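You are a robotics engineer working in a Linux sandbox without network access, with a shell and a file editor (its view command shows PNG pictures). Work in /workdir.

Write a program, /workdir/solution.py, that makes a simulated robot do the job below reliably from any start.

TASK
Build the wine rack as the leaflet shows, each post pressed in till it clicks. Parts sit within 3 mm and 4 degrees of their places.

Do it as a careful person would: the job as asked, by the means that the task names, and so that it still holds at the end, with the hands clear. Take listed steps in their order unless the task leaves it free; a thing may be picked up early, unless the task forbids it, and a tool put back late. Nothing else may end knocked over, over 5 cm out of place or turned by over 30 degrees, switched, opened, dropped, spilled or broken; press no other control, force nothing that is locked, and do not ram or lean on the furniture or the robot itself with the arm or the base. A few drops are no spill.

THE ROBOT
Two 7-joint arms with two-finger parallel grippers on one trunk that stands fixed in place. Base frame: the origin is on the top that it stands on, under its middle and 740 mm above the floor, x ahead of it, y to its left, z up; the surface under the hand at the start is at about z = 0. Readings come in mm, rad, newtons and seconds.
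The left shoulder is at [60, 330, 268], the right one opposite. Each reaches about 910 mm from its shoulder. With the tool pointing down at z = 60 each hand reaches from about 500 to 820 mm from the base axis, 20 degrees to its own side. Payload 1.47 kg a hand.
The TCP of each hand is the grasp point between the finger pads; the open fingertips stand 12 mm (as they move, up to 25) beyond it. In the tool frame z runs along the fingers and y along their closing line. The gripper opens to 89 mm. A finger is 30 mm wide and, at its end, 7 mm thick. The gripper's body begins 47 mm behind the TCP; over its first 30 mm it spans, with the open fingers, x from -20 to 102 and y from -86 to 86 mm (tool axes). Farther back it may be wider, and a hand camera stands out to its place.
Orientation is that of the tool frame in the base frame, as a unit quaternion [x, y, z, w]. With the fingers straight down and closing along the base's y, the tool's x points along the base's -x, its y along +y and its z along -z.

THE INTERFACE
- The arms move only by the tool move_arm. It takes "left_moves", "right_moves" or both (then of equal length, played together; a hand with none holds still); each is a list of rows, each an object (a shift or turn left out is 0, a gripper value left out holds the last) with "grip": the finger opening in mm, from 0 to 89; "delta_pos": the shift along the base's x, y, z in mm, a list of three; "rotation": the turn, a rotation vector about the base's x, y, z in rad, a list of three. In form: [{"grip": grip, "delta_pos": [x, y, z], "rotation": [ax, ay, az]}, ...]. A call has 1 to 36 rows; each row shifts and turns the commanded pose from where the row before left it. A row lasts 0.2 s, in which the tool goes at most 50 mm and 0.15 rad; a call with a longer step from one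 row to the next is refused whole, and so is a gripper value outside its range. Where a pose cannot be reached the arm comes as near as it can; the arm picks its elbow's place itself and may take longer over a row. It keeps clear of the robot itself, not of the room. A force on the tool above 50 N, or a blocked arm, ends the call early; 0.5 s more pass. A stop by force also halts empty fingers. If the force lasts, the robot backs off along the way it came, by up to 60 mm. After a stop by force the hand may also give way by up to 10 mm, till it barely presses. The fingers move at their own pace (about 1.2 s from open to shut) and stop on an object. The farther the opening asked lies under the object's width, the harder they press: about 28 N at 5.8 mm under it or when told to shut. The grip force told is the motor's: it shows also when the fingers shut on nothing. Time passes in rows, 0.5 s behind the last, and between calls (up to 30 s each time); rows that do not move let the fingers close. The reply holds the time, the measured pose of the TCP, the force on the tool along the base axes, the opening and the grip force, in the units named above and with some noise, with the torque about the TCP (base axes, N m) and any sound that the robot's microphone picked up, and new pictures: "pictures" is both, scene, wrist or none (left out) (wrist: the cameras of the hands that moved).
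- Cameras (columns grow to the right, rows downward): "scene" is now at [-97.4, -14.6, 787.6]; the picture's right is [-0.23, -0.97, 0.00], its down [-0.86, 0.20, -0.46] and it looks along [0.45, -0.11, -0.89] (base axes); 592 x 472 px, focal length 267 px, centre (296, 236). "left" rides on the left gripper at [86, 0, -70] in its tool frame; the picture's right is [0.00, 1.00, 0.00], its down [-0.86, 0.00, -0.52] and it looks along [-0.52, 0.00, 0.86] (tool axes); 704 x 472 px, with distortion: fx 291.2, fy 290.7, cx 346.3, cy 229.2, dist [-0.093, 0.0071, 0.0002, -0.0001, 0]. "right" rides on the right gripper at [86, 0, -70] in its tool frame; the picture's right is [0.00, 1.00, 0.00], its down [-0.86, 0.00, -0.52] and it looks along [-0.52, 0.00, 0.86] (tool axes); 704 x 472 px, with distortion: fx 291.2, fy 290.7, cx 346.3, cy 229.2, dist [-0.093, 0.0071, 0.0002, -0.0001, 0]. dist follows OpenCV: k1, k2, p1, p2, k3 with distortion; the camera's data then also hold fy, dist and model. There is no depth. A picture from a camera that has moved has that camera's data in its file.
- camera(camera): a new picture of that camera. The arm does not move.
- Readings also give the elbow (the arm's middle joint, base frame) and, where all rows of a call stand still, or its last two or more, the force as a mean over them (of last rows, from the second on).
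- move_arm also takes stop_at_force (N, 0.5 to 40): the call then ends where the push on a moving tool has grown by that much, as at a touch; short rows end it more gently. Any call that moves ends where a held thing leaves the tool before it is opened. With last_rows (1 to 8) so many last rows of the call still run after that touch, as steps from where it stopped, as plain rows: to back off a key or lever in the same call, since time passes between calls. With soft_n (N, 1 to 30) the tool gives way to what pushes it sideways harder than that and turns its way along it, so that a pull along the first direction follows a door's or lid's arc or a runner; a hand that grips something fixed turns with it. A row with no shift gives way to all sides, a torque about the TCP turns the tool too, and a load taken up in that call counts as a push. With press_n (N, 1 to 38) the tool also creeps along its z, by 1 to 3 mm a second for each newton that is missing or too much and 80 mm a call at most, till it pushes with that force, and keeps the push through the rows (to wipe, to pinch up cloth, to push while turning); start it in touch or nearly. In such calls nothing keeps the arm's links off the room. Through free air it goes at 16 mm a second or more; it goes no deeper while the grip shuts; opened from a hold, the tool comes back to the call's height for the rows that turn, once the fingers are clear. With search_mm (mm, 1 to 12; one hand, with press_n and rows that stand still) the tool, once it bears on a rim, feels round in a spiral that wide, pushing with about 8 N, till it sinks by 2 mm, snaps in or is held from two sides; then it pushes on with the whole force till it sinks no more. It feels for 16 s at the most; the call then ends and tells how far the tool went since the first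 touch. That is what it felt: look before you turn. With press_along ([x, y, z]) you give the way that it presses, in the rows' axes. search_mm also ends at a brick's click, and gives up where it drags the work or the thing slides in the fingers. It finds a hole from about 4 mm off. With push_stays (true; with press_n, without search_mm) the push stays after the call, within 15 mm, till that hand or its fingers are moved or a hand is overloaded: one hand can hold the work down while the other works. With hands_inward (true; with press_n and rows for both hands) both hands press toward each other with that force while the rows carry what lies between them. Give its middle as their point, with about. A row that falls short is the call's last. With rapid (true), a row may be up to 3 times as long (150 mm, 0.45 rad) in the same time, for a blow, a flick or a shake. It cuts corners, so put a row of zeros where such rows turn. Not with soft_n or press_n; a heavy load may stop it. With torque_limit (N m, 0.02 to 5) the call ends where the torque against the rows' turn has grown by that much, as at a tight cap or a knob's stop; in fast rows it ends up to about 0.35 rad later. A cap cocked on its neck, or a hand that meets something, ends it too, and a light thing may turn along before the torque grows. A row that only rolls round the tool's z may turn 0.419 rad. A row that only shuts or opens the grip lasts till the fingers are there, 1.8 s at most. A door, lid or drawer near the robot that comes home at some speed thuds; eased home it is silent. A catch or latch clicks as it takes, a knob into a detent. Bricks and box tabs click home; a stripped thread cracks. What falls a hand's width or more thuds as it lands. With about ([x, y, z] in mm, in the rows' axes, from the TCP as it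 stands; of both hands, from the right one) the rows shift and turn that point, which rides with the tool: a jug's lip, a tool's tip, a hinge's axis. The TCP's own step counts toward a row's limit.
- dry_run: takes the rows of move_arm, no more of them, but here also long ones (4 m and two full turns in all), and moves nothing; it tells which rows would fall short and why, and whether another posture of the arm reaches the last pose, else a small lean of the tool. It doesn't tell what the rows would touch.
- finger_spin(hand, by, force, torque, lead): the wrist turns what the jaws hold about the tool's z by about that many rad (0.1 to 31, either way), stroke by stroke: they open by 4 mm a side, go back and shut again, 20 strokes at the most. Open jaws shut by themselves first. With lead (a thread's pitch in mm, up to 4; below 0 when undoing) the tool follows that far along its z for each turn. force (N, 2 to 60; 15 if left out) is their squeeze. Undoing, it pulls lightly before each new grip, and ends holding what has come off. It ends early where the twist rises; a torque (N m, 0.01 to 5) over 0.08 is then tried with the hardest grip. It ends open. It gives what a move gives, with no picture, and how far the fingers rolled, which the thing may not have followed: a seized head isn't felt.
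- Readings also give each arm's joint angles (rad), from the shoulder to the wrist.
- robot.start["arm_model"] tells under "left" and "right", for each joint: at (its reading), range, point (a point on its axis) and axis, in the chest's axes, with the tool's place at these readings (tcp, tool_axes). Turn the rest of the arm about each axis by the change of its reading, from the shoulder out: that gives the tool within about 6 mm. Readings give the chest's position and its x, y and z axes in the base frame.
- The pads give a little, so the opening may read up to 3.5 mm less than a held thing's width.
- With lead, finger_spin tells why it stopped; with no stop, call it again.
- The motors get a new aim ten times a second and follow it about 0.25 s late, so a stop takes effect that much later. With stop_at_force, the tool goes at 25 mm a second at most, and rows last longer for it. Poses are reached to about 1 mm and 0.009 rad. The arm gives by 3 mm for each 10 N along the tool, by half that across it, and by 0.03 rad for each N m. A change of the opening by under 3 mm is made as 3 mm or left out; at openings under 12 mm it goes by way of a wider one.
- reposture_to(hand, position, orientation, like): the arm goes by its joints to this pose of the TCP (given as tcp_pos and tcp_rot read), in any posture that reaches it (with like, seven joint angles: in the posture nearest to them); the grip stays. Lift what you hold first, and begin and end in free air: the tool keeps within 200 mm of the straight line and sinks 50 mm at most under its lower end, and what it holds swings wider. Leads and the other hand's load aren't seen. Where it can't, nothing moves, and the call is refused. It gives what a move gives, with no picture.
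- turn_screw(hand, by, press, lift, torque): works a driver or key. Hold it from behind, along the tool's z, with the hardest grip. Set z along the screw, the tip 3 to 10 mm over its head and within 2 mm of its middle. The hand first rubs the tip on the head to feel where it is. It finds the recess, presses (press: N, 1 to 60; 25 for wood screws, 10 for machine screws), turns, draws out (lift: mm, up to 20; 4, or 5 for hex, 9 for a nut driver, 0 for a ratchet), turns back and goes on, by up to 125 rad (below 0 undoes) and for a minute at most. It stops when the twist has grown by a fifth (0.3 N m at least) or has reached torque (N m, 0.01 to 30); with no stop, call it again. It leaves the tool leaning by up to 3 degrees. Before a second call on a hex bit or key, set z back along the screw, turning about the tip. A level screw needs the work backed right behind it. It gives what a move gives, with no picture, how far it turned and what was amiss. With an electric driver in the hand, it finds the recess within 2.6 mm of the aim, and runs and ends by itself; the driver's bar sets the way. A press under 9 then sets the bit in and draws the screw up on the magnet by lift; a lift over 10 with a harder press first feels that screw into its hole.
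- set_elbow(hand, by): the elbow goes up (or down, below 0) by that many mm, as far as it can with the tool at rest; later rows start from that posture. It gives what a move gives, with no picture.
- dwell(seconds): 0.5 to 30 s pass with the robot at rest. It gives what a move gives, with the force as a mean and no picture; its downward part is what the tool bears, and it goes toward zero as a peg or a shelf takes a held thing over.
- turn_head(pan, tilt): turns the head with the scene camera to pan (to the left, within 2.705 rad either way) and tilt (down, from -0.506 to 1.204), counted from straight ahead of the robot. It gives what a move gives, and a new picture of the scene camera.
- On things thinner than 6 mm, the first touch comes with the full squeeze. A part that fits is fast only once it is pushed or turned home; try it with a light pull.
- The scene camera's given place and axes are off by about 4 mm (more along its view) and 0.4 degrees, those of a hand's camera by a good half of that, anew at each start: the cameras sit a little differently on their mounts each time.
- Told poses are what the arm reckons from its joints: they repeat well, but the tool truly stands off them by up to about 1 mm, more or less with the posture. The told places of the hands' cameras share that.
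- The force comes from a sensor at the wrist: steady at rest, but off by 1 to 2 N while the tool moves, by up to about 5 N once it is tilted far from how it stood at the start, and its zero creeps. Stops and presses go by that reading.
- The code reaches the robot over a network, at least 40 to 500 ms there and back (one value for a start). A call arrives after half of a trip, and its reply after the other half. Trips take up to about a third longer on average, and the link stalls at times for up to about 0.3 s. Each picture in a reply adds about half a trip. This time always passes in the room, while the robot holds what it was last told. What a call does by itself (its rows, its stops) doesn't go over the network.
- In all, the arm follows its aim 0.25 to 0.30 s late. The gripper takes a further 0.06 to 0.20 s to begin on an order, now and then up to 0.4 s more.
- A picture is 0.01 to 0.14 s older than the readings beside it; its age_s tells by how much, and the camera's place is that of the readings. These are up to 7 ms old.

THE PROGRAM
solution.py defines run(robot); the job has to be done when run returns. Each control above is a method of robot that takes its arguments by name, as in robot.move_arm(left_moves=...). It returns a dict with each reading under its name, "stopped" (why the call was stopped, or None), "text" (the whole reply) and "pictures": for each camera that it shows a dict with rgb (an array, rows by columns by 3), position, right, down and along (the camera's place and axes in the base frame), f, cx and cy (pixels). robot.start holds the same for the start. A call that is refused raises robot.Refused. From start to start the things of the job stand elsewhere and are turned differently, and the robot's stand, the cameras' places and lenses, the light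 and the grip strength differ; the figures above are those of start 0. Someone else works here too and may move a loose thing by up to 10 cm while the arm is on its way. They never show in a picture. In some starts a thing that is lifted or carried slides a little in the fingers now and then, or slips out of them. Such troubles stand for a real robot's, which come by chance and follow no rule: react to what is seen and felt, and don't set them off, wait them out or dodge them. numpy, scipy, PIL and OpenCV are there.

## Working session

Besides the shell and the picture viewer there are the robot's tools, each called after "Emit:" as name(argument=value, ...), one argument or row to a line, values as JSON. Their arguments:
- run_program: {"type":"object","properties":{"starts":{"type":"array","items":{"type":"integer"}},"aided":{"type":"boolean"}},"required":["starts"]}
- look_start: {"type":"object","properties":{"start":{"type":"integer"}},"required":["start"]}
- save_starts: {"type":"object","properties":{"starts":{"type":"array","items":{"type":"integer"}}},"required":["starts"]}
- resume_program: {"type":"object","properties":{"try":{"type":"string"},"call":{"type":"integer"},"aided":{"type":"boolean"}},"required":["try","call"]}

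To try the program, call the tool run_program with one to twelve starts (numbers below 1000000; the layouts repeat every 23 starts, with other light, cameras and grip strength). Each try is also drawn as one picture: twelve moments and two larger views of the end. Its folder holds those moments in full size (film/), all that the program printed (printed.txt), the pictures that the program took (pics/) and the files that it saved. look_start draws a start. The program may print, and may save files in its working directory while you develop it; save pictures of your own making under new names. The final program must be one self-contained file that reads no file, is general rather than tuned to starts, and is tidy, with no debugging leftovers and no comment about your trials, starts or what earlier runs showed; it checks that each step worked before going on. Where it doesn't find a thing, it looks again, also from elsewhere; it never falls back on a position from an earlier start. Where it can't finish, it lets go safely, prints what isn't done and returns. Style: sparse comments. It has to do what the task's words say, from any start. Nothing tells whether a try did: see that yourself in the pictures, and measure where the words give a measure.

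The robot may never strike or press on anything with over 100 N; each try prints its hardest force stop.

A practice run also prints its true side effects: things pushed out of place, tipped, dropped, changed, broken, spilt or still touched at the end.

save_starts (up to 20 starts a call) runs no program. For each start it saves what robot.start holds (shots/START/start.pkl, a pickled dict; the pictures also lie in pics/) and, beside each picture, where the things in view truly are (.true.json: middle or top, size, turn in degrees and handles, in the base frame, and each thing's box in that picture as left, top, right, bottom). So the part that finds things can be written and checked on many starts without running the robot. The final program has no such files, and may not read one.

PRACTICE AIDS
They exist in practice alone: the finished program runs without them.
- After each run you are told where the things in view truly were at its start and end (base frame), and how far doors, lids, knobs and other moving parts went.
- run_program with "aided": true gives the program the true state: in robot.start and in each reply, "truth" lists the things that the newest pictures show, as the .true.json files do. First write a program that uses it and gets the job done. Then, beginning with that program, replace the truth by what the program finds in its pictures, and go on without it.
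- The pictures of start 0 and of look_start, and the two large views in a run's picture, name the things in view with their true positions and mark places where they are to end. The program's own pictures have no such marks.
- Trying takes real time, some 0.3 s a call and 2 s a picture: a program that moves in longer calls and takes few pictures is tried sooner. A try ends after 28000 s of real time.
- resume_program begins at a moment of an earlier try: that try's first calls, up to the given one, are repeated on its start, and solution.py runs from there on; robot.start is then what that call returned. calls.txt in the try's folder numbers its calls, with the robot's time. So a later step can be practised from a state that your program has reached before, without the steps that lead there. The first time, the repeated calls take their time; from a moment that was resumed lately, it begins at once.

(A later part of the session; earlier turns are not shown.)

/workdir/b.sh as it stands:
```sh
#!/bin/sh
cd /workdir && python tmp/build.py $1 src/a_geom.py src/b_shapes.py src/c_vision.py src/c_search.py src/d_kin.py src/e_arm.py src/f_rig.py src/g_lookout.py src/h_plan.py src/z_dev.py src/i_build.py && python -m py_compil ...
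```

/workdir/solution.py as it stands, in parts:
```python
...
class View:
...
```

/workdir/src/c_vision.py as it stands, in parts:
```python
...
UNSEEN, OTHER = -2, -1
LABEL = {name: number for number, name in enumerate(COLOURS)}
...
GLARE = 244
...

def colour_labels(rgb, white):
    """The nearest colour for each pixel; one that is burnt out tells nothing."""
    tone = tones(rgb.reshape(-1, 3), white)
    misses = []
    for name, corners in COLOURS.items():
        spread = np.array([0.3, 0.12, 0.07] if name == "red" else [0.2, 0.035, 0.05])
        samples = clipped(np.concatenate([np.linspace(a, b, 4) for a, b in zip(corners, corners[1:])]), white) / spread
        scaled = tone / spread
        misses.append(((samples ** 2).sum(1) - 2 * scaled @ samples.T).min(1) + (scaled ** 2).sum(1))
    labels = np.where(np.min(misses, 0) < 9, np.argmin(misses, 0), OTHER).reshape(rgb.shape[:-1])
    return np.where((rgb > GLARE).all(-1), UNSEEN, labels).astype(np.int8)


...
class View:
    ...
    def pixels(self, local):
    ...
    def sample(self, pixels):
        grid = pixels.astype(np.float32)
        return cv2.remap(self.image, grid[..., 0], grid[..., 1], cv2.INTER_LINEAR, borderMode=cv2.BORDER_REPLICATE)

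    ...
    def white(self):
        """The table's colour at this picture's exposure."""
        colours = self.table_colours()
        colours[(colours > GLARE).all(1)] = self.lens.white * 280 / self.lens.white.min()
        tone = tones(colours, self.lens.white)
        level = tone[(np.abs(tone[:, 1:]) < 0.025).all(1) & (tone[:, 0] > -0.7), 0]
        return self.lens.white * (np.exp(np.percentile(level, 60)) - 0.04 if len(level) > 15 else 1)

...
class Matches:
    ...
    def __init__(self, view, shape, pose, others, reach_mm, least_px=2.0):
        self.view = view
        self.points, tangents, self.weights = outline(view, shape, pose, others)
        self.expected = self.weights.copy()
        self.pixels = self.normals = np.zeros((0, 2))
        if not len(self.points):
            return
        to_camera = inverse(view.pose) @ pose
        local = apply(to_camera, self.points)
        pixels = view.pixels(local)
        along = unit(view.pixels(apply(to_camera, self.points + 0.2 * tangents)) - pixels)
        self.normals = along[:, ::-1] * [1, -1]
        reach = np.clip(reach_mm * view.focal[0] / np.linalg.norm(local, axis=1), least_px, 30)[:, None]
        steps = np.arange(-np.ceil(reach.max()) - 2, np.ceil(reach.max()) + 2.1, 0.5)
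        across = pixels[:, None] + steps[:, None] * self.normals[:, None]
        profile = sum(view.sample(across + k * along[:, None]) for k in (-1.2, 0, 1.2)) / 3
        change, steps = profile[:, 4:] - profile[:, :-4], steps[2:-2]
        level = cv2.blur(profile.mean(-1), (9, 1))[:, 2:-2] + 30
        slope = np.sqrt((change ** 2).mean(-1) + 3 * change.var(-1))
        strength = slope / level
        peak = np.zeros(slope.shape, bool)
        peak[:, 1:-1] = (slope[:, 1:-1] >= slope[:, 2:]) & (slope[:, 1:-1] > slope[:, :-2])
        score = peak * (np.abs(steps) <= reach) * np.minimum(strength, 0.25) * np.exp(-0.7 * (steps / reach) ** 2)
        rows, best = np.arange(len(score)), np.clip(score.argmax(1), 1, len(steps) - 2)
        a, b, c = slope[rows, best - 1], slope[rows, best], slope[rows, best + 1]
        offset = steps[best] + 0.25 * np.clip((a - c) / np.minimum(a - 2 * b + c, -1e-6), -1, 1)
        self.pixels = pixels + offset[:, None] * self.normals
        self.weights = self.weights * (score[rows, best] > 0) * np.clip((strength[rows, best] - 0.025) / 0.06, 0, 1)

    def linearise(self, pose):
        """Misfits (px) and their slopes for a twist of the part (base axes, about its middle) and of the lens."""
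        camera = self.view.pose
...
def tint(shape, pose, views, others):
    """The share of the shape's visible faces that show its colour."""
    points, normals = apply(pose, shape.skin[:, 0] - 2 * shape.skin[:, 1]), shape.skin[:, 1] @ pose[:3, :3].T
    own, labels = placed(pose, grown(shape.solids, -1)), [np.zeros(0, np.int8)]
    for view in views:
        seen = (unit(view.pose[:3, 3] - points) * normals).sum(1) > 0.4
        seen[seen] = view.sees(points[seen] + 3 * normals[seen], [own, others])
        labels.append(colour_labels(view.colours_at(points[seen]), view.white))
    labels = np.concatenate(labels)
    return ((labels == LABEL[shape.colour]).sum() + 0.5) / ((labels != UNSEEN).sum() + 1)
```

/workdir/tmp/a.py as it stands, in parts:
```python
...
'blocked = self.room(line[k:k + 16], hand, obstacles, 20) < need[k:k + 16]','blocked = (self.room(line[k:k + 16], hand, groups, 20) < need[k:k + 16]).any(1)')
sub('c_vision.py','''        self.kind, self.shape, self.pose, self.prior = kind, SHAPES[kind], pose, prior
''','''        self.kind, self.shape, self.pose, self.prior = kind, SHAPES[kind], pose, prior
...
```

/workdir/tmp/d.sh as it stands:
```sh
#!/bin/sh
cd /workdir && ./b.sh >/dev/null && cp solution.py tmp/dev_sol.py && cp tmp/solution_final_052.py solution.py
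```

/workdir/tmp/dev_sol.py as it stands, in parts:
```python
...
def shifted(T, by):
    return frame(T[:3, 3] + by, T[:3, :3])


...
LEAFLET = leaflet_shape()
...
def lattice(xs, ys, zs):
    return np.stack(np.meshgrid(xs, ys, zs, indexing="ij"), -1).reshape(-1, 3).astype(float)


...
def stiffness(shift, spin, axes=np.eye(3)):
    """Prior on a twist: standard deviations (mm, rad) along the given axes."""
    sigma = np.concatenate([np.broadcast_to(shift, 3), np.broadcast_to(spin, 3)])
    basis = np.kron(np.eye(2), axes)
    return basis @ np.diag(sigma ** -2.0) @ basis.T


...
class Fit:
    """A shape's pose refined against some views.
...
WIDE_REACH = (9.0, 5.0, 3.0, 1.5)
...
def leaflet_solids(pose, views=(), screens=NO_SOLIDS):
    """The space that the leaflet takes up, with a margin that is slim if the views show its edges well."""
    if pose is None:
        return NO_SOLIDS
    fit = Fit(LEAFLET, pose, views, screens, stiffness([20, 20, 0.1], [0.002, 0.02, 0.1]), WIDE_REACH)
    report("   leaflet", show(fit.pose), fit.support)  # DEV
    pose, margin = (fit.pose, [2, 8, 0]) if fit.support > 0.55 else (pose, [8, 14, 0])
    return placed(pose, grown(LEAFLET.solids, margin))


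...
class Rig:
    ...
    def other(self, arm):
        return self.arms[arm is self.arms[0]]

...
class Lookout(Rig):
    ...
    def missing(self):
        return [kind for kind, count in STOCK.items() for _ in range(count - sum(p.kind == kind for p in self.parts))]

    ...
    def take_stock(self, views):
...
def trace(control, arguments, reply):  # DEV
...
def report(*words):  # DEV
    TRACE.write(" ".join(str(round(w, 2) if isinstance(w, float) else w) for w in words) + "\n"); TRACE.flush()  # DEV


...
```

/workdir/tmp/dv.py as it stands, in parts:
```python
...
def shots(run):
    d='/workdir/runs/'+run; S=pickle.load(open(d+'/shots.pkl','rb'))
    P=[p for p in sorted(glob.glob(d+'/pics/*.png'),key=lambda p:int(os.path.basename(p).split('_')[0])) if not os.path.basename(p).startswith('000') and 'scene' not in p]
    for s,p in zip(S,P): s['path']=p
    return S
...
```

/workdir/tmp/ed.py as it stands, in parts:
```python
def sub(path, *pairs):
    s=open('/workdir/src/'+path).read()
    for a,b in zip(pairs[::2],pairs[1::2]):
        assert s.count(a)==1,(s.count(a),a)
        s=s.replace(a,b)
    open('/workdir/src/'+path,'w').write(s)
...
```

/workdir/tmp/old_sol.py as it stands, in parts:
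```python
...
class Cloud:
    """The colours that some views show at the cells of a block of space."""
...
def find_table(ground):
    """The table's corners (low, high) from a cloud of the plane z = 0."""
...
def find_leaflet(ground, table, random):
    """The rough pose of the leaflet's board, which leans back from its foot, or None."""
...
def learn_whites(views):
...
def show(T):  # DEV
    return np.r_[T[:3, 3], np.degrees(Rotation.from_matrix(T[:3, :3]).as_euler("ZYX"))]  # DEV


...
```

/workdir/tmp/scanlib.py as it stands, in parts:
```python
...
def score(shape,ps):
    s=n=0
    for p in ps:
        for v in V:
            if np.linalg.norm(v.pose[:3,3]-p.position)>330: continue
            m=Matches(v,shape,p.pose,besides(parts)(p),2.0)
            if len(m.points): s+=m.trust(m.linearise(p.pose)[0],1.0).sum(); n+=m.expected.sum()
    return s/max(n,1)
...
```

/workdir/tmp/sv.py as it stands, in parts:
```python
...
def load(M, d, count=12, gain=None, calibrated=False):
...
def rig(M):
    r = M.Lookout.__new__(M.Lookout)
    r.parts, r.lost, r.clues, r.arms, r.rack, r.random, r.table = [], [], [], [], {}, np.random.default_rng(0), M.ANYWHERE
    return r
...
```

View /workdir/tmp/m.png

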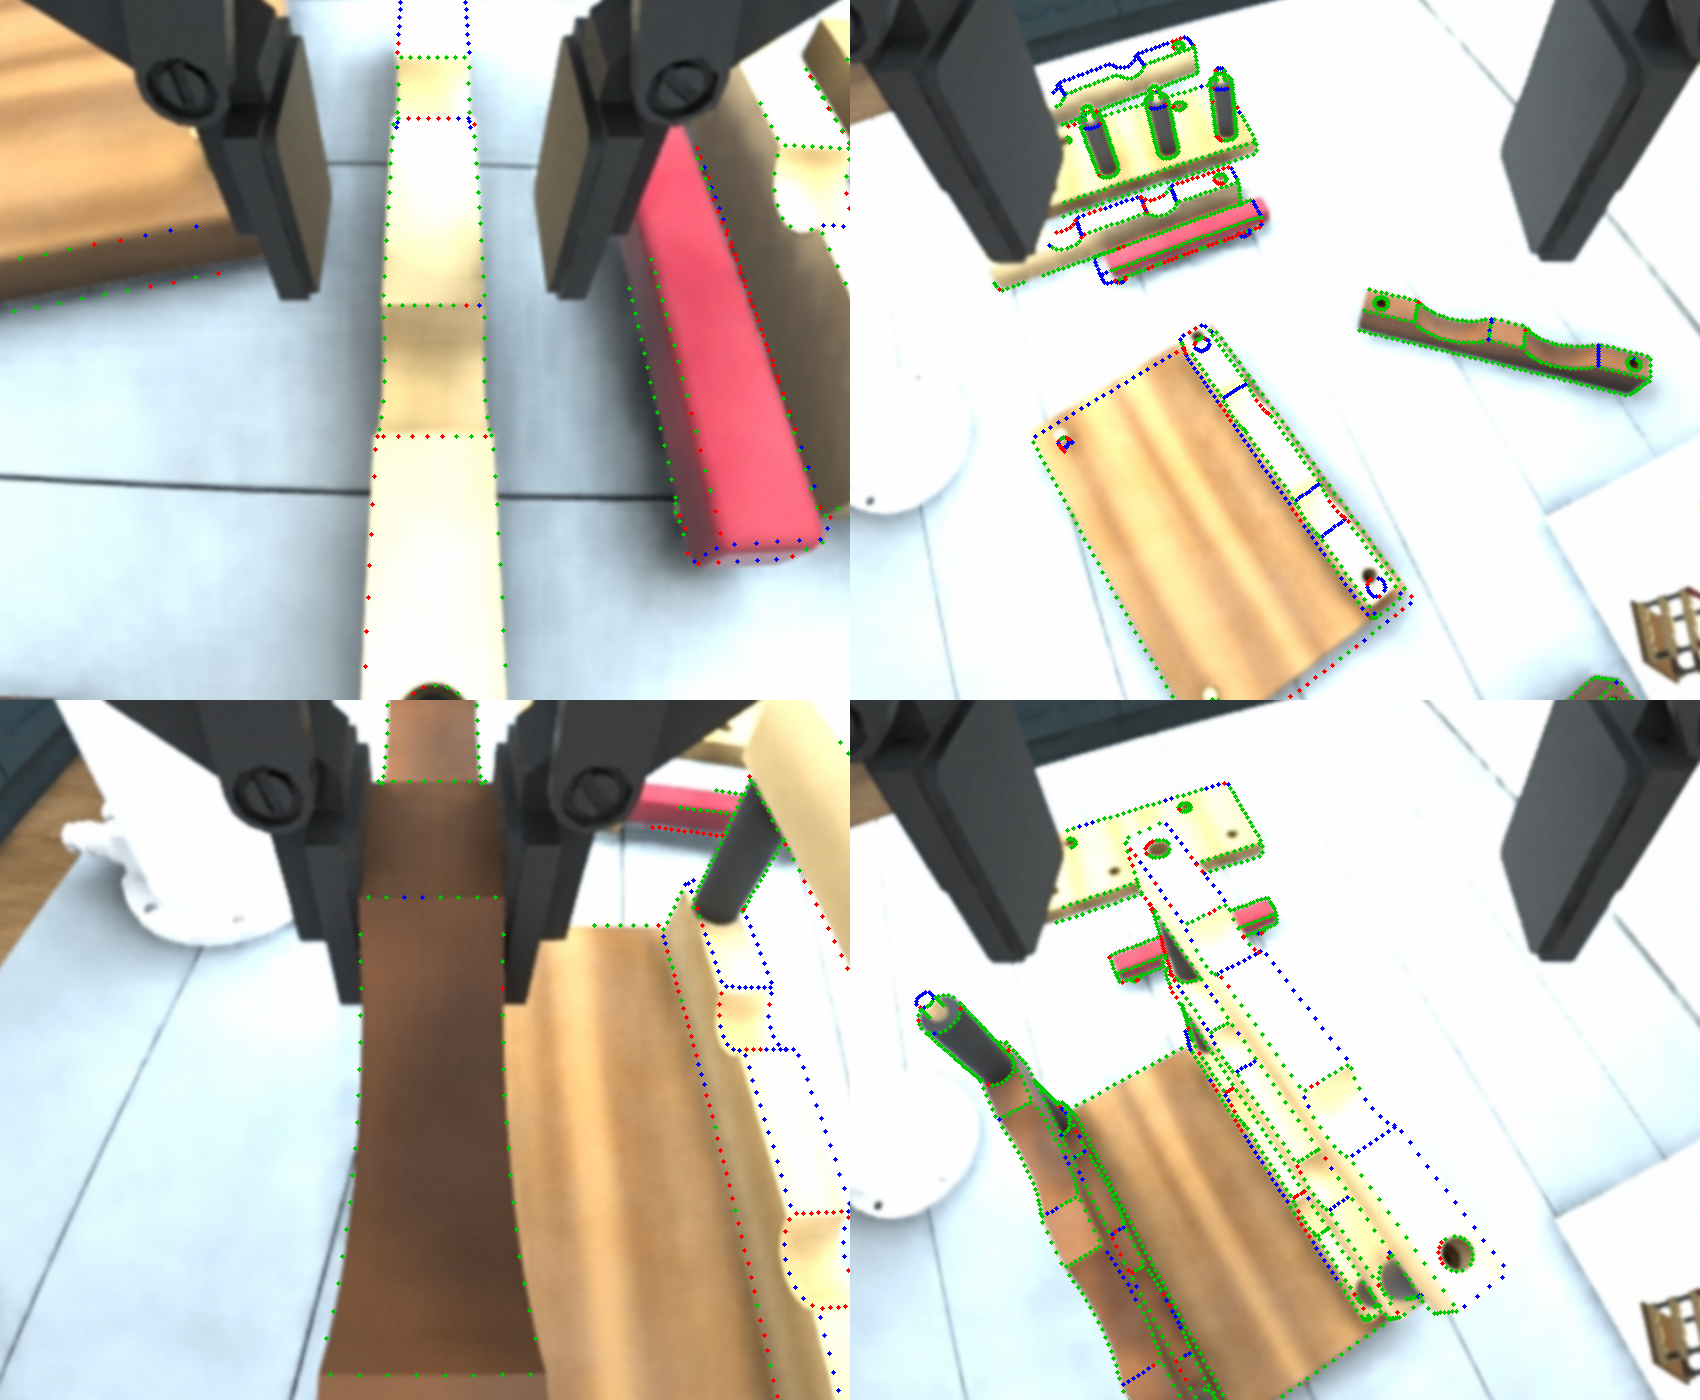

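```bash
cd /workdir/tmp && python - <<'E'
from ed import sub
sub('c_vision.py', '''def colour_labels(rgb, white):
    """The nearest colour for each pixel; one that is burnt out tells nothing."""
''', '''def burnt_out(rgb, white):
    """Which pixels are plain white in a picture so bright that they may be table or pine alike."""
    return (rgb > GLARE).all(-1) & (white.mean() > 200)


def colour_labels(rgb, white):
''', '''np.where((rgb > GLARE).all(-1), UNSEEN, labels)''', '''np.where(burnt_out(rgb, white), UNSEEN, labels)''',
'''    return ((labels == LABEL[shape.colour]).sum() + 0.5) / ((labels != UNSEEN).sum() + 1)''',
'''    doubtful = (labels == UNSEEN).sum() * (shape.colour == "pine")
    return ((labels == LABEL[shape.colour]).sum() + (doubtful + 1) / 2) / (len(labels) + 1)''',
'''        self.weights = self.weights * (score[rows, best] > 0) * np.clip((strength[rows, best] - 0.025) / 0.06, 0, 1)
''', '''        self.weights = self.weights * (score[rows, best] > 0) * np.clip((strength[rows, best] - 0.025) / 0.06, 0, 1)
        blind = burnt_out(view.sample(pixels[None])[0], view.white)
        self.expected[blind] = np.maximum(self.weights, self.expected / 5)[blind]
''')
E
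./d.sh; python sv.py | tail -22
cat > sv4.py <<'E'
from sv import *
import warnings; warnings.simplefilter('ignore')
import old_sol, dev_sol
def one(d, gain=None):
    line = os.path.basename(d); keys = []
    for M in (old_sol, dev_sol):
        V = load(M, d, gain=gain)
        if len(V) < 10: return
        M.learn_whites(V); g = M.Cloud(V, [-150, -950, 0], [950, 950, 0]); t = M.find_table(g)
        l = M.find_leaflet(g, t, np.random.default_rng(0)); k = np.r_[t.ravel(), np.zeros(3) if l is None else M.show(l)[[0, 1, 3]]].round()
        keys.append(k); line += ' | %s' % k
    if np.abs(keys[0] - keys[1]).max() > 12 or gain: print(line, np.round([v.white.mean() for v in V]).astype(int), flush=True)
if __name__ == '__main__':
    ds = {d.split('start')[1]: d for d in sorted(glob.glob('../runs/03*') + glob.glob('../runs/04[49]*') + glob.glob('../runs/05[13]*')) if os.path.exists(d + '/shots.pkl')}
    from multiprocessing import Pool
    with Pool(2) as P: P.map(one, list(ds.values()), 1)
    print(len(ds))
E
timeout 500 python sv4.py
```

```text
   leaflet [ 532.2  -162.42    0.05    0.34   28.62    0.05] 0.55
[ -45. -445.  785.  755.] [array([204., 227., 241.]), array([280., 311., 330.]), array([280., 311., 330.]), array([280., 311., 330.]), array([280., 311., 330.]), array([206., 229., 242.])]
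base [289.81 167.82  17.98 103.64   0.    -0.  ] 0.86 False
holder [ 343.29 -214.89    8.99 -179.97   -0.     -0.  ] 0.85 False
post [ 440.57 -214.63   50.99 -151.4     0.      0.  ] 0.84 False
post [ 375.82 -214.46   50.99 -162.      0.      0.  ] 0.86 False
post [ 310.77 -214.38   51.   -164.74    0.      0.  ] 0.82 False
post [ 245.81 -214.58   51.    156.51    0.      0.  ] 0.81 False
holder [341.5  536.     9.01   0.2   -0.    -0.  ] 0.69 False
post [244.04 535.01  51.     2.71   0.     0.  ] 0.89 False
post [309.1  535.2   51.     1.74   0.     0.  ] 0.91 False
post [374.02 535.29  51.01  -2.2    0.     0.  ] 0.91 False
post [438.93 535.47  51.    38.08  -0.     0.  ] 0.91 False
neck rail [297.67 459.64  17.99   0.91  -0.    -0.  ] 0.75 False
neck rail [355.73 354.1   17.99   1.7    0.     0.  ] 0.78 False
bottle rail [ 391.07 -360.51   17.99  157.39   -0.      0.  ] 0.86 False
bottle rail [383.03 -88.    17.98  10.61   0.     0.  ] 0.84 False
bottle rail [572.44 206.92  18.03 141.83  -0.    -0.  ] 0.83 False
top bar [357.76 416.94  16.22   1.89  -0.21   0.27] 0.83 False
top bar [  91.94 -106.62   15.15   83.52   -0.52    2.36] 0.71 False
neck rail [355.52 362.68  18.    -3.17   0.   180.  ] 0.38 True
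['neck rail']
033_start180 | [ -95. -545.  950.  660.  561. -259.   -1.] | [ -95. -545.  730.  660.  499. -257.   -2.] [185 159 179 195 193 167 108 162 157 139 128 150]
033_start181 | [ -50. -635.  890.  560.  778. -126.   -0.] | [ -50. -635.  780.  560.  524. -417.    5.] [156 147 178 204 182 189 146 174 192 159 134 149]
034_start188 | [ -50. -445.  825.  760.  530. -163.    1.] | [ -50. -445.  780.  760.  530. -162.    1.] [169 137 190 184 193 156 131 147 160 141 124 131]
034_start197 | [ -45. -635.  840.  560.  547. -250.    0.] | [ -45. -635.  765.  560.  547. -251.    0.] [161 153 202 205 218 183 204 160 203 178 177 186]
035_start206 | [ -45. -495.  930.  705.  550. -199.   -1.] | [ -45. -495.  770.  705.  550. -200.   -1.] [153 146 199 197 223 153 139 170 170 145 120 166]
037_start211 | [ -45. -445.  930.  760.  533. -160.    1.] | [ -45. -445.  775.  760.  533. -160.    0.] [158 145 208 204 201 162 179 158 193 147 156 161]
037_start215 | [ -40. -450.  795.  755.  771.  277.    0.] | [ -40. -445.  775.  755.  616. -115.   10.] [140 145 164 161 177 139 195 184 284 203 200 196]
044_start232 | [ -45. -685.  950.  510.  773. -129.   -0.] | [ -45. -685.  770.  510.  522. -430.   -4.] [156 152 198 216 207 208 151 138 173 153 145 144]
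053_start293 | [ -45. -445.  775.  455.  485.  552.    7.] | [ -45. -445.  785.  755.  536. -164.   -1.] [224 307 307 307 307 226 171 160 165 161 146 141]
95
```

```bash
cd /workdir/tmp && grep -n "LEAFLET" -A6 ../src/b_shapes.py | head -30; cat > sv5.py <<'E'
from sv import *
import warnings; warnings.simplefilter('ignore')
import dev_sol as M
def one(d):
    V = load(M, d)
    if len(V) < 10: return
    S = pickle.load(open(d + '/shots.pkl', 'rb'))
    M.learn_whites(V); g = M.Cloud(V, [-150, -950, 0], [950, 950, 0]); t = M.find_table(g)
    l = M.find_leaflet(g, t, np.random.default_rng(0))
    if l is None: return int(d.split('start')[1]), t.ravel(), np.zeros(3), np.zeros(3), 0
    for v in V: v.lens.error = [s for s in S if s['hand'] == v.hand][-1]['error']
    f = M.Fit(M.LEAFLET, l, V, M.NO_SOLIDS, M.stiffness([20, 20, 0.1], [0.002, 0.02, 0.1]), M.WIDE_REACH)
    return int(d.split('start')[1]), t.ravel(), M.show(l)[[0, 1, 3]], M.show(f.pose)[[0, 1, 3]], f.support
if __name__ == '__main__':
    ds = {d.split('start')[1]: d for d in sorted(glob.glob('../runs/03*') + glob.glob('../runs/04[49]*') + glob.glob('../runs/05[13]*')) if os.path.exists(d + '/shots.pkl')}
    from multiprocessing import Pool
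    with Pool(2) as P: R = [r for r in P.map(one, list(ds.values()), 1) if r]
    print(len(R), np.percentile([r[4] for r in R], [0, 5, 10, 25, 50]))
    for k in range(23):
        G = [r for r in R if r[0] % 23 == k]
        if not G: continue
        best = max(G, key=lambda r: r[4])
        for r in G:
            if r[4] < .58 or np.abs(r[3] - best[3]).max() > 8 or abs(r[1][2] - r[1][0] - 825) > 30: print(k, len(G), r[0], r[1], r[2].round(), r[3].round(), round(r[4], 2), 'best', best[3].round(), round(best[4], 2))
E
timeout 550 python sv5.py
```

```text
182:LEAFLET = leaflet_shape()
183-SHAPES = {"base": base_shape(), "neck rail": rail_shape("pine", 15.1, 10.8),
184-          "bottle rail": rail_shape("walnut", 32.0, 16.0), "post": post_shape(),
185-          "top bar": bar_shape(), "holder": holder_shape()}
186-
187-
188-def joined(shapes, poses):
73 [0.17 0.68 0.74 0.76 0.77]
8 4 215 [ -40. -445.  775.  755.] [ 616. -115.   10.] [ 618. -118.   10.] 0.17 best [ 530. -124.    8.] 0.77
10 4 194 [-100. -495.  790.  710.] [ 474. -227.   -3.] [ 474. -228.   -2.] 0.76 best [ 473. -227.   -2.] 0.8
10 4 240 [ -95. -495.  800.  710.] [ 471. -227.   -3.] [ 473. -227.   -2.] 0.74 best [ 473. -227.   -2.] 0.8
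17 3 293 [ -45. -445.  785.  755.] [ 536. -164.   -1.] [ 532. -163.    0.] 0.53 best [ 531. -150.    0.] 0.81
```

```bash
cd /workdir/tmp && python - <<'E'
from ed import sub
sub('c_search.py', '''    fit = Fit(LEAFLET, pose, views, screens, stiffness([20, 20, 0.1], [0.002, 0.02, 0.1]), WIDE_REACH)
''', '''    fit = Fit(LEAFLET, pose, views, screens, stiffness([20, 20, 0.1], [0.002, 0.02, 0.1]), WIDE_REACH)
    if views and fit.support < 0.65:
        fit = max((Fit(LEAFLET, shifted(pose, offset), views, screens, fit.prior, WIDE_REACH)
                   for offset in lattice(np.arange(-105, 31, 15), (-15, 0, 15), [0])), key=lambda other: other.support)
''')
E
./d.sh; cat > sv6.py <<'E'
from sv import *
import warnings, time; warnings.simplefilter('ignore')
import dev_sol as M
for d in ('037_start215', '053_start293', '051_start291', '044_start232', '033_start181', '033_start180', '037_start211'):
    t = time.time(); V = load(M, '../runs/' + d); r = rig(M); r.take_stock(V)
    print(d, r.missing(), round(time.time() - t), [(p.kind, round(p.score, 2)) for p in r.lost], flush=True); os.system('grep -a leaflet trace.txt | tail -1')
E
python sv6.py; cd .. && ./b.sh
```

```text
037_start215 [] 30 []
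   leaflet [ 530.36 -124.18    0.09    8.66   28.67   -0.08] 0.73
053_start293 ['neck rail'] 29 [('neck rail', np.float64(0.38))]
   leaflet [ 531.99 -149.43    0.09    0.17   28.9    -0.13] 0.76
051_start291 ['top bar'] 29 [('top bar', np.float64(0.62))]
   leaflet [ 507.84 -249.89    0.07   -0.49   28.87    0.17] 0.78
044_start232 [] 29 []
   leaflet [ 523.9  -428.89    0.05   -3.81   28.04   -0.05] 0.79
033_start181 [] 29 []
   leaflet [ 526.19 -412.72    0.07    5.74   28.29    0.07] 0.8
033_start180 [] 31 []
   leaflet [ 499.75 -255.94    0.1    -1.25   29.07    0.07] 0.8
037_start211 [] 29 []
   leaflet [ 533.   -160.98    0.09    1.8    28.51   -0.07] 0.8
2314 solution.py
```

Emit:
run_program(
  starts=[293,215,253],
)

```text
start 293: the program ran to its end; ended at 697 s after 474 calls; force stops 0; side effects: none; picture: runs/055_start293/film.png
truly, at the start (base frame, mm): wine rack base middle [290.0, 167.0, 18.0], turned -76.0 degrees; neck rail middle [356.0, 354.0, 18.0], turned 2.0 degrees; bottle rail middle [572.0, 206.0, 18.0], turned 142.0 degrees; neck rail middle [299.0, 459.0, 18.0], turned 1.0 degrees; bottle rail middle [382.0, -89.0, 18.0], turned 11.0 degrees; neck rail middle [324.0, 660.0, 18.0], turned 6.0 degrees; bottle rail middle [390.0, -361.0, 18.0], turned -23.0 degrees; top bar middle [358.0, 416.0, 16.0], turned 92.0 degrees; top bar middle [92.0, -107.0, 16.0], turned 174.0 degrees; rack post middle [245.0, 535.0, 51.0], turned -90.0 degrees; rack post middle [310.0, 535.0, 51.0], turned -90.0 degrees; rack post middle [245.0, -215.0, 51.0], turned -90.0 degrees; rack post middle [310.0, -215.0, 51.0], turned -90.0 degrees; rack post middle [375.0, 535.0, 51.0], turned -90.0 degrees; rack post middle [440.0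, 535.0, 51.0], turned -90.0 degrees; rack post middle [375.0, -215.0, 51.0], turned -90.0 degrees
truly, at the end (base frame, mm): wine rack base middle [283.0, 174.0, 18.0], turned -76.0 degrees; neck rail middle [346.0, 189.0, 40.0], turned 104.0 degrees; bottle rail middle [220.0, 158.0, 142.0], turned 104.0 degrees; neck rail middle [347.0, 189.0, 142.0], turned -76.0 degrees; bottle rail middle [220.0, 158.0, 40.0], turned 104.0 degrees; neck rail middle [347.0, 189.0, 244.0], turned -76.0 degrees; bottle rail middle [220.0, 158.0, 244.0], turned 104.0 degrees; top bar middle [310.0, 67.0, 264.0], turned 104.0 degrees; top bar middle [257.0, 281.0, 264.0], turned -76.0 degrees; rack post middle [247.0, 52.0, 91.0], turned 178.0 degrees; rack post middle [320.0, 296.0, 91.0], turned -138.0 degrees; rack post middle [194.0, 265.0, 193.0], turned -61.0 degrees; rack post middle [321.0, 296.0, 193.0], turned -19.0 degrees; rack post middle [373.0, 82.0, 91.0], turned -132.0 degrees; rack post middle [194.0, 265.0, 91.0], turned -139.0 degrees; rack post middle [247.0, 52.0, 193.0], turned -99.0 degrees
Setback: a neck rail is not where it was.
Setback: a neck rail is not where it was.
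Setback: the post didn't go in.
The wine rack is built.

start 215: the program ran to its end; ended at 660 s after 446 calls; force stops 0; side effects: none; picture: runs/055_start215/film.png
truly, at the start (base frame, mm): wine rack base middle [296.0, 175.0, 18.0], turned 175.0 degrees; neck rail middle [317.0, 336.0, 18.0], turned 11.0 degrees; bottle rail middle [351.0, -12.0, 18.0], turned 15.0 degrees; neck rail middle [245.0, 411.0, 18.0], turned -7.0 degrees; bottle rail middle [120.0, -83.0, 18.0], turned 73.0 degrees; neck rail middle [297.0, 472.0, 18.0], turned -1.0 degrees; bottle rail middle [354.0, -116.0, 18.0], turned 11.0 degrees; top bar middle [343.0, 595.0, 20.0], turned -90.0 degrees; top bar middle [323.0, -341.0, 16.0], turned 104.0 degrees; rack post middle [245.0, 535.0, 51.0], turned -90.0 degrees; rack post middle [310.0, 535.0, 51.0], turned -90.0 degrees; rack post middle [245.0, -215.0, 51.0], turned -90.0 degrees; rack post middle [310.0, -215.0, 51.0], turned -90.0 degrees; rack post middle [375.0, 535.0, 51.0], turned -90.0 degrees; rack post middle [440.0, 535.0, 51.0], turned -90.0 degrees; rack post middle [375.0, -215.0, 51.0], turned -90.0 degrees
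truly, at the end (base frame, mm): wine rack base middle [296.0, 174.0, 18.0], turned 174.0 degrees; neck rail middle [302.0, 239.0, 40.0], turned -6.0 degrees; bottle rail middle [289.0, 110.0, 40.0], turned -6.0 degrees; neck rail middle [302.0, 239.0, 142.0], turned -6.0 degrees; bottle rail middle [290.0, 110.0, 142.0], turned 174.0 degrees; neck rail middle [302.0, 239.0, 244.0], turned -6.0 degrees; bottle rail middle [290.0, 110.0, 244.0], turned -5.0 degrees; top bar middle [405.0, 164.0, 264.0], turned 175.0 degrees; top bar middle [187.0, 186.0, 264.0], turned 174.0 degrees; rack post middle [399.0, 99.0, 91.0], turned 100.0 degrees; rack post middle [193.0, 250.0, 91.0], turned -101.0 degrees; rack post middle [411.0, 228.0, 91.0], turned -37.0 degrees; rack post middle [180.0, 121.0, 193.0], turned -69.0 degrees; rack post middle [180.0, 121.0, 91.0], turned -167.0 degrees; rack post middle [411.0, 228.0, 193.0], turned -138.0 degrees; rack post middle [193.0, 250.0, 193.0], turned -43.0 degrees
Setback: a neck rail is not where it was.
The wine rack is built.

start 253: the program ran to its end; ended at 608 s after 454 calls; force stops 0; side effects: none; picture: runs/055_start253/film.png
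truly, at the start (base frame, mm): wine rack base middle [338.0, -184.0, 18.0], turned 58.0 degrees; neck rail middle [314.0, 33.0, 18.0], turned -2.0 degrees; bottle rail middle [301.0, -393.0, 18.0], turned -1.0 degrees; neck rail middle [92.0, 71.0, 18.0], turned -97.0 degrees; bottle rail middle [182.0, -448.0, 18.0], turned 4.0 degrees; neck rail middle [495.0, 118.0, 18.0], turned -3.0 degrees; bottle rail middle [328.0, -506.0, 18.0], turned 3.0 degrees; top bar middle [279.0, 330.0, 11.0], turned -41.0 degrees; top bar middle [294.0, -710.0, 16.0], turned 132.0 degrees; rack post middle [195.0, 185.0, 51.0], turned -90.0 degrees; rack post middle [260.0, 185.0, 51.0], turned -90.0 degrees; rack post middle [195.0, -565.0, 51.0], turned -90.0 degrees; rack post middle [260.0, -565.0, 51.0], turned -90.0 degrees; rack post middle [325.0, 185.0, 51.0], turned -90.0 degrees; rack post middle [390.0, 185.0, 51.0], turned -90.0 degrees; rack post middle [325.0, -565.0, 51.0], turned -90.0 degrees
truly, at the end (base frame, mm): wine rack base middle [338.0, -184.0, 18.0], turned 58.0 degrees; neck rail middle [392.0, -219.0, 40.0], turned -122.0 degrees; bottle rail middle [283.0, -149.0, 40.0], turned 58.0 degrees; neck rail middle [392.0, -219.0, 142.0], turned 58.0 degrees; bottle rail middle [282.0, -149.0, 142.0], turned 58.0 degrees; neck rail middle [392.0, -219.0, 244.0], turned -123.0 degrees; bottle rail middle [282.0, -150.0, 244.0], turned 57.0 degrees; top bar middle [396.0, -92.0, 264.0], turned 58.0 degrees; top bar middle [278.0, -277.0, 264.0], turned -122.0 degrees; rack post middle [451.0, -126.0, 193.0], turned -161.0 degrees; rack post middle [341.0, -57.0, 193.0], turned -138.0 degrees; rack post middle [223.0, -242.0, 193.0], turned -10.0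 degrees; rack post middle [333.0, -312.0, 193.0], turned -21.0 degrees; rack post middle [451.0, -126.0, 91.0], turned -95.0 degrees; rack post middle [224.0, -242.0, 91.0], turned -133.0 degrees; rack post middle [342.0, -56.0, 91.0], turned -3.0 degrees
The wine rack is built.
```

```bash
cd /workdir && cp tmp/solution_final_052.py solution.py; grep -v "identify\| red " runs/055_start293/trace.txt | grep -B4 "SETBACK" | cut -c1-190; cd tmp; cat > sv7.py <<'E'
from sv import *
import old_sol, dev_sol as M
def one(d):
    S = pickle.load(open(d + '/shots.pkl', 'rb')); V = load(M, d, 999); out = []
    for s, v in zip(S, V):
        v.lens.white = [t for t in S if t['hand'] == v.hand][-1]['white']
        if v.lens.white is None: continue
        a, b = old_sol.View.white.func(v).mean(), v.white.mean()
        out.append((os.path.basename(d), s['n'], round(float(a)), round(float(b))))
    return out
if __name__ == '__main__':
    ds = {d.split('start')[1]: d for d in sorted(glob.glob('../runs/03*') + glob.glob('../runs/04[49]*') + glob.glob('../runs/05[15]*')) if os.path.exists(d + '/shots.pkl')}
    from multiprocessing import Pool
    with Pool(2) as P: R = sum(P.map(one, list(ds.values()), 1), [])
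    B = [r for r in R if r[3] > 1.15 * r[2]]; print(len(R), len(B))
    import itertools
    for k, g in itertools.groupby(B, lambda r: r[0]): print(k, [r[1:] for r in g][:14])
E
timeout 550 python sv7.py
```

```text
    confirm neck rail [355.28 354.26  17.99   1.64  -0.     0.  ] [-0.53  0.09  0.  ] 0.78 0.75 144.59
    confirm top bar [356.05 417.01  16.31   1.92  -0.02   0.42] [-1.56  0.03 -0.05] 0.77 0.77 94.0
   #46 t=99/115 left 3 rows [ -0.6   0.2 -71.5]   -> [380.0, 355.6, 69.5] F[0.1, 0.2, 0.2] w44.0 
    confirm neck rail [297.51 459.96  17.99   0.8   -0.    -0.  ] [ 0.29 -0.16  0.  ] 0.75 0.48 140.4
SETBACK a neck rail is not where it was
--
   #63 t=126/138 left 4 rows [ -0.9  -0.6 -78.6]   -> [354.9, 354.9, 69.7] F[0.1, 0.0, 0.2] w43.6 
    confirm neck rail [355.17 354.04  18.     1.63  -0.     0.  ] [ 0.2  -0.42  0.  ] 0.81 0.81 128.24
    confirm top bar [348.12 418.87  11.88   1.75  -0.04   1.4 ] [-8.58  1.87 -5.27] 0.94 0.94 81.0
    confirm neck rail [297.35 459.33  18.01   1.03  -0.     0.  ] [ 0.2  -0.52  0.  ] 0.67 0.42 130.71
SETBACK a neck rail is not where it was
--
   #308 t=461/568 left 11 rows [ -0.    0.  -31.1]  {'stop_at_force': 12} -> [321.1, 296.1, 226.4] F[0.8, 0.6, 2.6] w22.0 ["stopped in row 6 (left hand): the force on the tool changed by as 
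    down [  1.33  -0.5  -13.56   0.16   0.5    0.25] [0.8 0.6 2.6] [] 
   #309 t=479/608 left 3 rows [0 0 0]  {'press_n': 14, 'search_mm': 3, 'press_along': [0, 0, -1]} -> [319.6, 297.9, 220.6] F[0.2, 0.2, 0.0] w21.6 ['the left tool went since the first touch: 
    search [-0.62 -1.75 -7.75  2.02 -0.4   0.11] [0.2 0.2 0. ] [] ['the left tool went since the first touch: [-1.7, 1.8, -6.0]']
SETBACK the post didn't go in
8417 87
055_start215 [(31, 240, 284)]
055_start293 [(11, 230, 307), (13, 217, 307), (17, 224, 307), (19, 225, 307), (51, 227, 307), (54, 223, 307), (56, 227, 307), (58, 229, 307), (62, 217, 307), (68, 226, 307), (71, 225, 307), (73, 225, 307), (75, 228, 307), (80, 211, 307)]
```

```bash
cd /workdir && ./b.sh -final; grep -c "DEV\|report(" solution.py; wc solution.py; ls -d src_v* ; diff solution.py tmp/solution_final_052.py | head -200; cat tmp/meas.py
```

```text
2255 solution.py
0
  2255  13295 111497 solution.py
src_v1
src_v10
src_v11
src_v12
src_v13
src_v2
src_v3
src_v4
src_v5
src_v6
src_v7
src_v8
src_v9
361,362d360
< TONE_AXES = np.array([[1 / 3, 1, 0], [1 / 3, -1, 1], [1 / 3, 0, -1]])
< GLARE = 244
367,377c365
<     return np.log(rgb / white + 0.04) @ TONE_AXES
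< 
< 
< def clipped(tone, white):
<     """What becomes of these tones in a picture whose channels end at 255."""
<     return tones(np.minimum((np.exp(tone @ np.linalg.inv(TONE_AXES)) - 0.04) * white, 255), white)
< 
< 
< def burnt_out(rgb, white):
<     """Which pixels are plain white in a picture so bright that they may be table or pine alike."""
<     return (rgb > GLARE).all(-1) & (white.mean() > 200)
---
>     return np.log(rgb / white + 0.04) @ np.array([[1 / 3, 1, 0], [1 / 3, -1, 1], [1 / 3, 0, -1]])
385c373
<         samples = clipped(np.concatenate([np.linspace(a, b, 4) for a, b in zip(corners, corners[1:])]), white) / spread
---
>         samples = np.concatenate([np.linspace(a, b, 4) for a, b in zip(corners, corners[1:])]) / spread
388,389c376
<     labels = np.where(np.min(misses, 0) < 9, np.argmin(misses, 0), OTHER).reshape(rgb.shape[:-1])
<     return np.where(burnt_out(rgb, white), UNSEEN, labels).astype(np.int8)
---
>     return np.where(np.min(misses, 0) < 9, np.argmin(misses, 0), OTHER).astype(np.int8).reshape(rgb.shape[:-1])
486,488c473
<         colours = self.table_colours()
<         colours[(colours > GLARE).all(1)] = self.lens.white * 280 / self.lens.white.min()
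<         tone = tones(colours, self.lens.white)
---
>         tone = tones(self.table_colours(), self.lens.white)
576,577d560
<         blind = burnt_out(view.sample(pixels[None])[0], view.white)
<         self.expected[blind] = np.maximum(self.weights, self.expected / 5)[blind]
692,693c675
<     doubtful = (labels == UNSEEN).sum() * (shape.colour == "pine")
<     return ((labels == LABEL[shape.colour]).sum() + (doubtful + 1) / 2) / (len(labels) + 1)
---
>     return ((labels == LABEL[shape.colour]).sum() + 0.5) / (len(labels) + 1)
902,904d883
<     if views and fit.support < 0.65:
<         fit = max((Fit(LEAFLET, shifted(pose, offset), views, screens, fit.prior, WIDE_REACH)
<                    for offset in lattice(np.arange(-105, 31, 15), (-15, 0, 15), [0])), key=lambda other: other.support)
1396d1374
<         colours = colours[(colours.max(1) < GLARE) & (colours.min(1) > 0.65 * colours.max(1))]
import sys,numpy as np
for line in sys.stdin:
    if not line.strip(): continue
    s,rest=line.split(':'); P=[list(map(float,p.split())) for p in rest.split(';')]
    bx,by,_,a=P[0]; c,si=np.cos(np.radians(a)),np.sin(np.radians(a)); worst=0; wa=0; sides=[]
    for k,p in enumerate(P[1:]):
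        dx,dy=p[0]-bx,p[1]-by; u,v=c*dx+si*dy,-si*dx+c*dy
        if k<6: w=(0,65,(40,142,244)); sides.append(int(np.sign(v))*(1 if k%2 else -1))
        elif k<8: w=(110,0,(264,))
        else: w=(110,65,(91,193))
        worst=max(worst,np.linalg.norm([abs(u)-w[0],abs(v)-w[1],min(abs(p[2]-z) for z in w[2])]))
        if k<8: wa=max(wa,abs((p[3]-a+90)%180-90))
    print(s,'parts',len(P)-1,'worst %.1f mm %.0f deg'%(worst,wa),'sides ok' if len(set(sides))==1 else 'SIDES')
```

```bash
cd /workdir && cp -r src src_v14; cp solution.py tmp/solution_final_056.py; python -c "import solution; print('ok')"; python -m pyflakes solution.py 2>&1 | head; grep -n "open(\|imwrite\|np.save\|pickle" solution.py | head; grep -n "#" solution.py | head -40
```

```text
ok
python3.13: No module named pyflakes
17:# ---------------------------------------------------------------- rigid frames
76:# ---------------------------------------------------------------- shapes (mm)
302:# ---------------------------------------------------------------- clearances
349:# ---------------------------------------------------------------- pictures
520:# ---------------------------------------------------------------- fitting shapes to edges
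696:# ---------------------------------------------------------------- searching by colour
909:# ---------------------------------------------------------------- arm kinematics
1017:# ---------------------------------------------------------------- one arm
1043:        mirrored = at_shoulder @ np.diag([1, -self.side, 1, 1])  # the limbs are given for the right arm
1228:# ---------------------------------------------------------------- the robot and what it knows of the table
1376:# ---------------------------------------------------------------- keeping track of the parts
1603:# ---------------------------------------------------------------- choosing parts, hands and grasps
1824:# ---------------------------------------------------------------- building
1870:        share = 0.5 if kind in RAILS else 1.0  # a rail has play, so it is drawn toward its proper place
2017:        for _ in FEET[part.kind]:  # a search may find one foot's hole only
2054:        for height in (0, 15):  # the fingertips may stand out under the part
```

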